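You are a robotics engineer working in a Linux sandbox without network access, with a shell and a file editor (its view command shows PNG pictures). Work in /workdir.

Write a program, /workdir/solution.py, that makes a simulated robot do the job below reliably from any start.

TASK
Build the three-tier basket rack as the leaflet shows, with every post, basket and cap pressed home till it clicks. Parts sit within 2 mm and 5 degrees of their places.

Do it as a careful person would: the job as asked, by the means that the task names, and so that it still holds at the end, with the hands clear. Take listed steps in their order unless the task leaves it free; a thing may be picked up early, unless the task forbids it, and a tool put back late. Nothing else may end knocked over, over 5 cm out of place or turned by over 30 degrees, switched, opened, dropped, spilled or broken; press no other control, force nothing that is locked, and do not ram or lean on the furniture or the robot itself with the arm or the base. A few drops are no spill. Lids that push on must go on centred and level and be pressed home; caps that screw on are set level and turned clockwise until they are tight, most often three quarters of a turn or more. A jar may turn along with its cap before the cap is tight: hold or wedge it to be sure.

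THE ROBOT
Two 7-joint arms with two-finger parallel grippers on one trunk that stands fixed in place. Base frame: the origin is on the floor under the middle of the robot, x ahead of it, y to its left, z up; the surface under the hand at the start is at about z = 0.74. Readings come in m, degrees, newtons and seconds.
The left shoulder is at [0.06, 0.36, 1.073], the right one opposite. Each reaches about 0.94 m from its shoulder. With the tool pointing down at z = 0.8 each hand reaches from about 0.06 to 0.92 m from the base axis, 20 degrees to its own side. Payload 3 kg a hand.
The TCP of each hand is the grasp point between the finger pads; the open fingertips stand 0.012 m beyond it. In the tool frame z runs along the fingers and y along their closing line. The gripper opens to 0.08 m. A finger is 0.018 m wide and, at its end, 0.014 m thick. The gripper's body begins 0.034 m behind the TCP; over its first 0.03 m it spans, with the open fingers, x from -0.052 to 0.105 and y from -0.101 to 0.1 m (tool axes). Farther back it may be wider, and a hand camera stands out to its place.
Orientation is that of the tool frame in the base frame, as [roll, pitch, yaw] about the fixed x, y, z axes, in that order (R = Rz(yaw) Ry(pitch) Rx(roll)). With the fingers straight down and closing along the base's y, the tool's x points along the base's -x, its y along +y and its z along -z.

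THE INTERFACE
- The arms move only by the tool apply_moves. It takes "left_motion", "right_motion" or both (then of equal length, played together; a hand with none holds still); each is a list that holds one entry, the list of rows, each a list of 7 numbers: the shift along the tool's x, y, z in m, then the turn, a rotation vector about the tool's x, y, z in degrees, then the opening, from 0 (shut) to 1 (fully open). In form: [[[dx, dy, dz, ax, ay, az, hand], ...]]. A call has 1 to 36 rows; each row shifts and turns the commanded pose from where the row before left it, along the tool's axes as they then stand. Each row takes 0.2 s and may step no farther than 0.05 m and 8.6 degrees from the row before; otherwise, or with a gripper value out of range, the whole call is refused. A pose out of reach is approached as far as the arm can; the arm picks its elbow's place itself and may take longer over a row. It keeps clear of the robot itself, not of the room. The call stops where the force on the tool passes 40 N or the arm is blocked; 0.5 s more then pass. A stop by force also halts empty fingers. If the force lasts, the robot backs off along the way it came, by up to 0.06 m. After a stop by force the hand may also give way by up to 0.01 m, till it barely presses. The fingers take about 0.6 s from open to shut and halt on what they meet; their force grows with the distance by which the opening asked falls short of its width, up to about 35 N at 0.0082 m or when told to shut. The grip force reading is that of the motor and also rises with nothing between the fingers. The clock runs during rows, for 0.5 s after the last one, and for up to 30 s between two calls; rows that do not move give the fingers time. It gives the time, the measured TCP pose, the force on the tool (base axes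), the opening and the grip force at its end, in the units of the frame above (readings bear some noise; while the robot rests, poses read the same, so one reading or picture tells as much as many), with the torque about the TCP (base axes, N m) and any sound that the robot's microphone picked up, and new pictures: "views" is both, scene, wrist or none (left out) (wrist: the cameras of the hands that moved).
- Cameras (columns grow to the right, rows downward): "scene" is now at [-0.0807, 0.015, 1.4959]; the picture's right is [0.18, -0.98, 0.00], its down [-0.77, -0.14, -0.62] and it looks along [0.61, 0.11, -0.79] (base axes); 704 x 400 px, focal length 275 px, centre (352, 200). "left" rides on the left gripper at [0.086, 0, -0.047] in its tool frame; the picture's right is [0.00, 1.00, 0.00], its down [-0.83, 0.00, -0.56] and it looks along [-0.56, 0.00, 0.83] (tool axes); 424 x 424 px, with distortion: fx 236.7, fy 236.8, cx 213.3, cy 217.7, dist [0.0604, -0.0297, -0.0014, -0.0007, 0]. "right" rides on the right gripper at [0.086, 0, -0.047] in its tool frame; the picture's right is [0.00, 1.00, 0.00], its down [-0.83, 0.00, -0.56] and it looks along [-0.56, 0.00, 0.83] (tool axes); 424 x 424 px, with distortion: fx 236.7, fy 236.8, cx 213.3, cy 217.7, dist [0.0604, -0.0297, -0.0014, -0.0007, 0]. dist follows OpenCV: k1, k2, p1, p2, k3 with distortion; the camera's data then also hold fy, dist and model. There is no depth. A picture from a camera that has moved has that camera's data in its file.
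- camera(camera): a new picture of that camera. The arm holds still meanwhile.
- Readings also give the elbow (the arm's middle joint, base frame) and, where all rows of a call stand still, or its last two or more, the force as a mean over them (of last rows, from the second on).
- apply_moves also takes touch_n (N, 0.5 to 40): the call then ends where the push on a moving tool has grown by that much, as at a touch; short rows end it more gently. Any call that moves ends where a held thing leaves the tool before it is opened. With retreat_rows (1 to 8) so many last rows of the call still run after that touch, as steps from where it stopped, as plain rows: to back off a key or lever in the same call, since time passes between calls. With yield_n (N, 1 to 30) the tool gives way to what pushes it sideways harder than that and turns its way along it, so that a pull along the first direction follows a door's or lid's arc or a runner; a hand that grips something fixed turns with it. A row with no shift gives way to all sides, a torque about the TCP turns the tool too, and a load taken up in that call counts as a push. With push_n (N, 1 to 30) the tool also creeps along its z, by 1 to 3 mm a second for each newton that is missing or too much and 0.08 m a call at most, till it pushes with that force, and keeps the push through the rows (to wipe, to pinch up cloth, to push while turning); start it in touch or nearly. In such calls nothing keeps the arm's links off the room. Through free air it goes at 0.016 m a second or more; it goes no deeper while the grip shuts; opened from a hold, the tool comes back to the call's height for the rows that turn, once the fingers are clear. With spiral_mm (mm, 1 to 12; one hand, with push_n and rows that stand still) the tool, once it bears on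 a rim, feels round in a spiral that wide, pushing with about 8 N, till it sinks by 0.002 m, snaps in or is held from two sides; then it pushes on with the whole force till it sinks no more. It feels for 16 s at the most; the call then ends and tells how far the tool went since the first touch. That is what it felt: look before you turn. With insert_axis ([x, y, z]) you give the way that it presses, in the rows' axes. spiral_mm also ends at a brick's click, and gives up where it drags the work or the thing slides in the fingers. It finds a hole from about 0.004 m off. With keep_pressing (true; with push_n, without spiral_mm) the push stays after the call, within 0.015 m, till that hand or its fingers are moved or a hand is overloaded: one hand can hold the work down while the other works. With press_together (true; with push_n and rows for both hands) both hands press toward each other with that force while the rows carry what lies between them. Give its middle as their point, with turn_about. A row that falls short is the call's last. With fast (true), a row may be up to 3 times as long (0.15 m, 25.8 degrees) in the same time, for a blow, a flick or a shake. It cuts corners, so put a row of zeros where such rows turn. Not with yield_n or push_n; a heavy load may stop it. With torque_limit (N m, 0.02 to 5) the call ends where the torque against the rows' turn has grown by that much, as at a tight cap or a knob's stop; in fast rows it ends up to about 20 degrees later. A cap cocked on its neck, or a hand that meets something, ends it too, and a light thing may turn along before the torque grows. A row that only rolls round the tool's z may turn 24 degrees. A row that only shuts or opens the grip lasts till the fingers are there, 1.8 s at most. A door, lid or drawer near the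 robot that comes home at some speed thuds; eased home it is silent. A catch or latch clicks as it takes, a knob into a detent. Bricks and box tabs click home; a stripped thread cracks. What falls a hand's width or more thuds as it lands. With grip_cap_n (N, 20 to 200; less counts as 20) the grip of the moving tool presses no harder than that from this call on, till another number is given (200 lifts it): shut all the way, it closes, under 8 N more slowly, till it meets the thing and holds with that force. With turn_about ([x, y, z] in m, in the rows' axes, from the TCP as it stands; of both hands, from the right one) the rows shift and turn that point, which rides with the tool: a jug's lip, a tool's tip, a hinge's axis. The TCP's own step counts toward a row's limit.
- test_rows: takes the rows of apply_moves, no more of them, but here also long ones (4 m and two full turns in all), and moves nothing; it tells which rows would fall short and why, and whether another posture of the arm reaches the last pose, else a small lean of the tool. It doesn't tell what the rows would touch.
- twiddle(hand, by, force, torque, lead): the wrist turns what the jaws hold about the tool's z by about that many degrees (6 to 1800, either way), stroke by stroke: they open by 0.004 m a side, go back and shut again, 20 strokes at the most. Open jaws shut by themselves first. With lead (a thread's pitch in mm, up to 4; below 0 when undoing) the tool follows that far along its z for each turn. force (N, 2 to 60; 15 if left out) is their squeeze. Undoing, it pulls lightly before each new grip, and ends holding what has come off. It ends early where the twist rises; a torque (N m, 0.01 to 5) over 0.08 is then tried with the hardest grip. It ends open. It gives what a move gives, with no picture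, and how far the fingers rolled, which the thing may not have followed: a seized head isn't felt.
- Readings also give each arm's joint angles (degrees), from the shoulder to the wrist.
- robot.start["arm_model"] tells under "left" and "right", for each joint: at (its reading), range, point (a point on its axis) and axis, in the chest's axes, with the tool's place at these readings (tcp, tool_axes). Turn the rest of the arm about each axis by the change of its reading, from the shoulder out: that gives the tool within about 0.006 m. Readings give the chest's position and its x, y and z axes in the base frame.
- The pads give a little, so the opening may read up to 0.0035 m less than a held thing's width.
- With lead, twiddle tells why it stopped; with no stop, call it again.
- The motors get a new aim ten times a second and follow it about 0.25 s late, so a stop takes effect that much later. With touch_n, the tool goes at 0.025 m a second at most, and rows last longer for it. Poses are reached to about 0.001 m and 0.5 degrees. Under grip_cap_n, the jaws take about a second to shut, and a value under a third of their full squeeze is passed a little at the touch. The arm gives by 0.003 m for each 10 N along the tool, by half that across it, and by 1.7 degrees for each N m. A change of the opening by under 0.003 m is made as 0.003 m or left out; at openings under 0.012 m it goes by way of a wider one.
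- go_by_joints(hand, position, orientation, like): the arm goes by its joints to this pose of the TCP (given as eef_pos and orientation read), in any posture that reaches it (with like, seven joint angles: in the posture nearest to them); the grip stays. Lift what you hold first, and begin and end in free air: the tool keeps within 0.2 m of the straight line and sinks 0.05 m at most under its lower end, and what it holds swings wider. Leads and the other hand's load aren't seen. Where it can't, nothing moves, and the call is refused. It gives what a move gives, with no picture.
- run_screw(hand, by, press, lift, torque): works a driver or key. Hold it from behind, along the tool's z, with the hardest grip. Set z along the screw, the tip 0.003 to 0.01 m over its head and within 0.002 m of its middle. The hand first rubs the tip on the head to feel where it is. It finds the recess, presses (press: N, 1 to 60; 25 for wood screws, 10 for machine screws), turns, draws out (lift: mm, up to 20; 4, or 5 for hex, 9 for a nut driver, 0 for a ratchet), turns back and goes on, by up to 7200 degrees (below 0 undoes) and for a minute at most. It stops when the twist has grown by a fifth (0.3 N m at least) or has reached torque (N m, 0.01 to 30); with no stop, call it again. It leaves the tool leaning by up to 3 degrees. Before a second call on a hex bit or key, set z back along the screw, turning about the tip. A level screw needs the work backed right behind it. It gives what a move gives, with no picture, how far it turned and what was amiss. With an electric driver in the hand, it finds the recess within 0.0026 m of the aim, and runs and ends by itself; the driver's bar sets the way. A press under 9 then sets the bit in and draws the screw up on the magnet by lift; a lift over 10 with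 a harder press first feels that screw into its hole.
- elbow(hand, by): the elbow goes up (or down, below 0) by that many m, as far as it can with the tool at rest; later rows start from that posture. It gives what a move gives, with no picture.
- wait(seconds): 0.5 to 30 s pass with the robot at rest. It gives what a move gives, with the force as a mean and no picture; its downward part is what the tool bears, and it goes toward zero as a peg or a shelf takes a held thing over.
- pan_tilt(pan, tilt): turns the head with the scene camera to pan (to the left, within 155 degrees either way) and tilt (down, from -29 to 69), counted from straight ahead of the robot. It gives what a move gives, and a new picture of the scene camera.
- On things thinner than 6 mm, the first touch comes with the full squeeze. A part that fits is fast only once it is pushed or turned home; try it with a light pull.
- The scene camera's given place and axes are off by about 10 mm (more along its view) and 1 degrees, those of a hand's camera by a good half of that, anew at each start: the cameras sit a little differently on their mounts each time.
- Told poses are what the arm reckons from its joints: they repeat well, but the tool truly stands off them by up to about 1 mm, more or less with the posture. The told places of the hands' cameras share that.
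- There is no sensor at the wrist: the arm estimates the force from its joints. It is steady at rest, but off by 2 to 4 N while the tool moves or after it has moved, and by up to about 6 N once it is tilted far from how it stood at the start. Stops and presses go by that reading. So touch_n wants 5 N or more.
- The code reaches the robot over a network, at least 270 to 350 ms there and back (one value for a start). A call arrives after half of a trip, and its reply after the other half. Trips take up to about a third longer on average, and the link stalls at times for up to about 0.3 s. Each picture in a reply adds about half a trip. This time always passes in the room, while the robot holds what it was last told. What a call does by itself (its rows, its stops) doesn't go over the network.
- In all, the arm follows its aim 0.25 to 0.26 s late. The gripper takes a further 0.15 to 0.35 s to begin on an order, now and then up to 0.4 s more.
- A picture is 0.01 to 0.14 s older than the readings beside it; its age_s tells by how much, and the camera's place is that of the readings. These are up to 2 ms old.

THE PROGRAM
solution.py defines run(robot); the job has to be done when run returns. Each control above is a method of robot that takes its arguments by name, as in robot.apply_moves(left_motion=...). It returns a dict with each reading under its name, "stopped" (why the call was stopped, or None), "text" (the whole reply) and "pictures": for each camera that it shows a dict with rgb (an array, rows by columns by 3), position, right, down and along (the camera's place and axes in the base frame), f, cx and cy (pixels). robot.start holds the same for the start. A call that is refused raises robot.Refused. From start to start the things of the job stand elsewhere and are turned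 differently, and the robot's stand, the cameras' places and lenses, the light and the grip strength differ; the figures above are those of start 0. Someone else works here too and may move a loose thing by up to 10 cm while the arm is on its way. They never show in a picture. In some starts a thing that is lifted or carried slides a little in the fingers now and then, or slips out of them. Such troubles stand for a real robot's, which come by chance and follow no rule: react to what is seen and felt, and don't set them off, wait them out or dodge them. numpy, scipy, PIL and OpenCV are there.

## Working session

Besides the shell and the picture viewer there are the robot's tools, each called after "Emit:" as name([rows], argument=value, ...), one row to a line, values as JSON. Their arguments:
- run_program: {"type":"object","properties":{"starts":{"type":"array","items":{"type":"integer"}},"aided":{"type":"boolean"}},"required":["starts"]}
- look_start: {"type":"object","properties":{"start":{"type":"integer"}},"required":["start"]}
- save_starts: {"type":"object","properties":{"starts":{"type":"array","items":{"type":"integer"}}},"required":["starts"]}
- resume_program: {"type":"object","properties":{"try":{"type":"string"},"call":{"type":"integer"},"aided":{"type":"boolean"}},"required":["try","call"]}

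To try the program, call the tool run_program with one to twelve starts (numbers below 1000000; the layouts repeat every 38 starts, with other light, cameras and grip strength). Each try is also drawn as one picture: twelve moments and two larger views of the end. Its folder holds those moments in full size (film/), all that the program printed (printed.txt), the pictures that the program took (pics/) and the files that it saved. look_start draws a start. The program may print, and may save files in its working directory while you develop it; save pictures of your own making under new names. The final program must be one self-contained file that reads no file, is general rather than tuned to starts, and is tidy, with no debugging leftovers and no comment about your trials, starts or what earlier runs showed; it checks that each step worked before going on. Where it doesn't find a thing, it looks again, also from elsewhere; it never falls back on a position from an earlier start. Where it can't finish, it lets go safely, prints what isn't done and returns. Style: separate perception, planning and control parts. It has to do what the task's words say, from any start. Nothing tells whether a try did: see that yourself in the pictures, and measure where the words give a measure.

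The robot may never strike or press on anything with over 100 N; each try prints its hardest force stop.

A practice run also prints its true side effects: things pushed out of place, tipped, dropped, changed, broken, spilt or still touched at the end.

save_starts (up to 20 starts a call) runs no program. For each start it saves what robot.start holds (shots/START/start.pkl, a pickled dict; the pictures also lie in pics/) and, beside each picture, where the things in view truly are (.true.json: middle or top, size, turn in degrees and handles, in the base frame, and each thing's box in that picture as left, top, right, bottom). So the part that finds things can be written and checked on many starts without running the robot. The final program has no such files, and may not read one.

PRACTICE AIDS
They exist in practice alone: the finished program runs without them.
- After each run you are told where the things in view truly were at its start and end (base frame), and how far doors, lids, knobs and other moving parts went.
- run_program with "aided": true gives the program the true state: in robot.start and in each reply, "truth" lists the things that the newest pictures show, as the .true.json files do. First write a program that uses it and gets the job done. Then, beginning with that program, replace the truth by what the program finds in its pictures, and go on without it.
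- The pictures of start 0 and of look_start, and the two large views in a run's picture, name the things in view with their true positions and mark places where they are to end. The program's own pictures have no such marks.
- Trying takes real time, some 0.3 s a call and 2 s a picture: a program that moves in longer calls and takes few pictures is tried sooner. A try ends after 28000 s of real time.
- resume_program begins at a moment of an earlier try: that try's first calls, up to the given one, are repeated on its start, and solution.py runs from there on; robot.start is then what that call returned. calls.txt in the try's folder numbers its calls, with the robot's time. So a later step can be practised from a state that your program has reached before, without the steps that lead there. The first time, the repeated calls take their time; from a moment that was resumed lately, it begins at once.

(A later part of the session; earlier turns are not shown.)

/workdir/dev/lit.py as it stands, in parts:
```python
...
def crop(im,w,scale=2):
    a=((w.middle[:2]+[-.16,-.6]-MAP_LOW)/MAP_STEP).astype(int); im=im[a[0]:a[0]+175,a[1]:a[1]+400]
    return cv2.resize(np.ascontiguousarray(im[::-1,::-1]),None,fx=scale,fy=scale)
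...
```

```bash
cd /workdir; sed -n 2985,3075p solution.py; python3 - <<'EOF'
from PIL import Image, ImageDraw
import glob
W=Image.new('RGB',(1500,1000))
for i,s in enumerate([457,468,470]):
    f=sorted(glob.glob(f'/workdir/runs/056_start{s}/film/*.png'))[-1]
    im=Image.open(f).convert('RGB').crop((260,120,380,240)).resize((500,500),Image.LANCZOS)
    ImageDraw.Draw(im).text((4,4),str(s),fill='red')
    W.paste(im,(500*i,0))
    fs=sorted(glob.glob(f'/workdir/runs/056_start{s}/pics/*.png'),key=lambda f:int(f.split('/')[-1].split('_')[0]))
    W.paste(Image.open(fs[-1]).convert('RGB').resize((500,500)),(500*i,500))
W.save('/tmp/m2.png')
EOF
```

```text
        clicked = arm.press_till_click(0.045, (24, 32))
        arm.rise(0.1, step=0.04)
        world.unpressed = False
        if not clicked:
            world.give_up_tier()
            raise Trouble(f'the {name_of(COLOURS[world.tiers])} did not click')

    def slot_divider(self, arm):
        """Slides the held divider down its slots, and tries it a little to either end if it sticks."""
        world = self.world
        cost, slot = best_place(world, arm.name, 'divider', arm.load.pose)
        if not np.isfinite(cost):
            return self.put_aside(arm)
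        for along in (0, 0.002, -0.002, 0, 0.004, -0.004):
            home = self.hover_over(arm, slot, 0.075) @ frame((along, 0, 0))
            if self.enter_slot(arm, home, SLOT_DEPTH):
                arm.rock_down(home[2, 3] + 0.009, TOUCH)
                arm.feel(at_height(arm.aim, home[2, 3] - 0.004), TOUCH)
            if arm.pose[2, 3] < home[2, 3] + 0.014 and self.between_ribs(arm, slot) and self.seat_divider(arm, slot):
                world.slotted.append(slot)
                return arm.rise(0.06)
            arm.rise(0.006, step=0.002)
            arm.wait(5)                                 # a divider that is wedged works itself loose
            arm.move(at_height(arm.aim, home[2, 3] + 0.06), step=0.004)
        raise Trouble('the divider does not go into its slots')

    def enter_slot(self, arm, home, depth):
        """Gets the held divider's edge into a slot of this depth, trying to either side. True once it is in."""
        for across in (0, 0.0013, -0.0013):
            arm.approach(shifted(home @ frame((0, across, 0)), (depth + 0.0115) * UP))
            if not arm.feel(at_height(arm.aim, home[2, 3] + depth - 0.0035), TOUCH, step=0.002):
                return True
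        return False

    def between_ribs(self, arm, slot):
        """Whether a picture shows both ends of the held divider in their slots."""
        view = arm.look()
        self.locate_load(arm, view)
        rack = sight_rack(self.world, view.past(arm.load), CLOSE_FAITH)
        if rack is not None:
            self.world.rack = at_known_height(view, rack, self.world.floor_height())
        return off_slot(self.world, slot, arm.pose @ arm.load.pose) < 0.0022

    def seat_divider(self, arm, slot):
        """Lets go of the divider and presses on its tab. Takes it again if the tab stands too high."""
        seat = self.world.seat('divider', slot)
        tool = at_height(arm.aim, seat[2, 3] + DIVIDER_GRIP)
        divider = arm.release()
        arm.move(shifted(tool, 0.042 * UP), step=0.02)
        arm.set_opening(0.0)
        arm.move(arm.aim @ frame((0, 0.006, 0)))
        arm.push_down(0.026, 10)
        excess = arm.pose[2, 3] - FINGERTIP - DIVIDER_HEIGHT - seat[2, 3]
        if abs(excess) < 0.002:
            return True
        if excess < 0:
            arm.rise(0.06)
            raise Missing('the divider is not in its slots')
        arm.rise(0.01)
        arm.set_opening(0.022)
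        arm.move(at_height(tool, arm.aim[2, 3]))
        arm.feel(shifted(tool, excess * UP), 8, step=0.004)
        if not arm.grip(Part('divider', at_height(divider.pose, seat[2, 3] + excess)), WIDTHS['divider']):
            arm.set_opening(0.022)
            raise Missing('the fingers missed the divider')
        return False

    def finish(self):
        """Lets go of anything that is still held, and takes the hands away."""
        for arm in self.arms.values():
            with contextlib.suppress(Trouble):
                if arm.load:
                    self.put_aside(arm)
            with contextlib.suppress(Trouble):
                if arm.load:
                    arm.push_down(arm.aim[2, 3] - self.world.table - FINGERTIP, TOUCH, step=0.005)
                    arm.release()
                    arm.rise(0.1)
            with contextlib.suppress(Trouble):
                self.park(arm)


def run(robot):
    builder = Builder(robot)
    try:
        builder.build()
    except robot.Refused as refusal:
        print(f'The robot refused a call: {refusal}')
    builder.finish()
    left_to_do = builder.world.left_to_do()
    print('Not done: ' + ', '.join(left_to_do) + '.' if left_to_do else 'The rack is built.')
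```

View /tmp/m2.png

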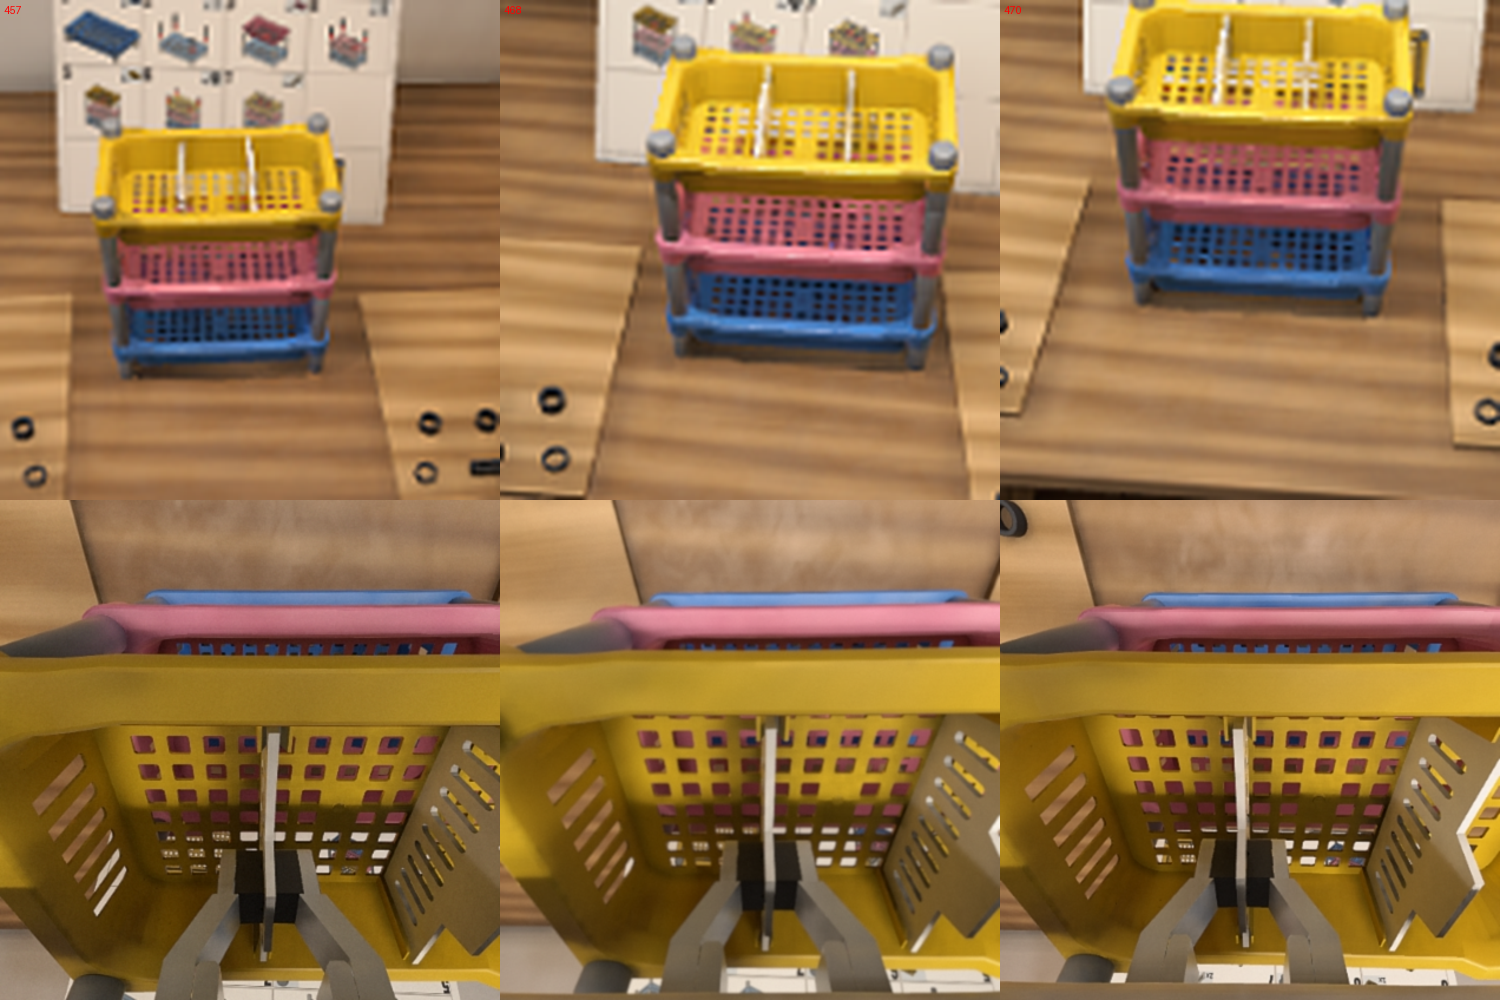

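```bash
cd /workdir; cmp solution.py runs/056_start470/solution.py && echo "identical to the tested file"; grep -n "^import\|^from" solution.py; echo '--- file access / debug / truth'; grep -nE "open\(|imwrite|imread|\.save\(|np\.load|pickle|truth|DBG|TODO|debug" solution.py; echo '--- prints'; grep -n "print(" solution.py; echo '--- printed in last run'; for d in runs/056_start*; do echo "$(basename $d): $(tr '\n' '|' < $d/printed.txt)"; done
```

```text
identical to the tested file
7:import collections
8:import contextlib
9:import copy
10:import functools
11:import itertools
12:from dataclasses import dataclass, field, replace
14:import cv2
15:import numpy as np
16:from scipy import ndimage
17:from scipy.optimize import least_squares, minimize
18:from scipy.spatial import cKDTree
19:from scipy.spatial.distance import cdist
20:from scipy.spatial.transform import Rotation
--- file access / debug / truth
--- prints
2522:                print(f'Trying again: {trouble}.')
3072:        print(f'The robot refused a call: {refusal}')
3075:    print('Not done: ' + ', '.join(left_to_do) + '.' if left_to_do else 'The rack is built.')
--- printed in last run
056_start456: The rack is built.|
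056_start457: Trying again: the fingers missed the cap.|The rack is built.|
056_start458: The rack is built.|
056_start459: Trying again: the pink basket slipped out of the fingers.|Trying again: the cap slipped out of the fingers.|The rack is built.|
056_start460: The rack is built.|
056_start461: Trying again: the cap slipped out of the fingers.|The rack is built.|
056_start464: Trying again: the cap slipped out of the fingers.|The rack is built.|
056_start465: Trying again: the post slipped out of the fingers.|The rack is built.|
056_start466: The rack is built.|
056_start468: Trying again: the blue basket slipped out of the fingers.|The rack is built.|
056_start470: The rack is built.|
056_start498: The rack is built.|
```

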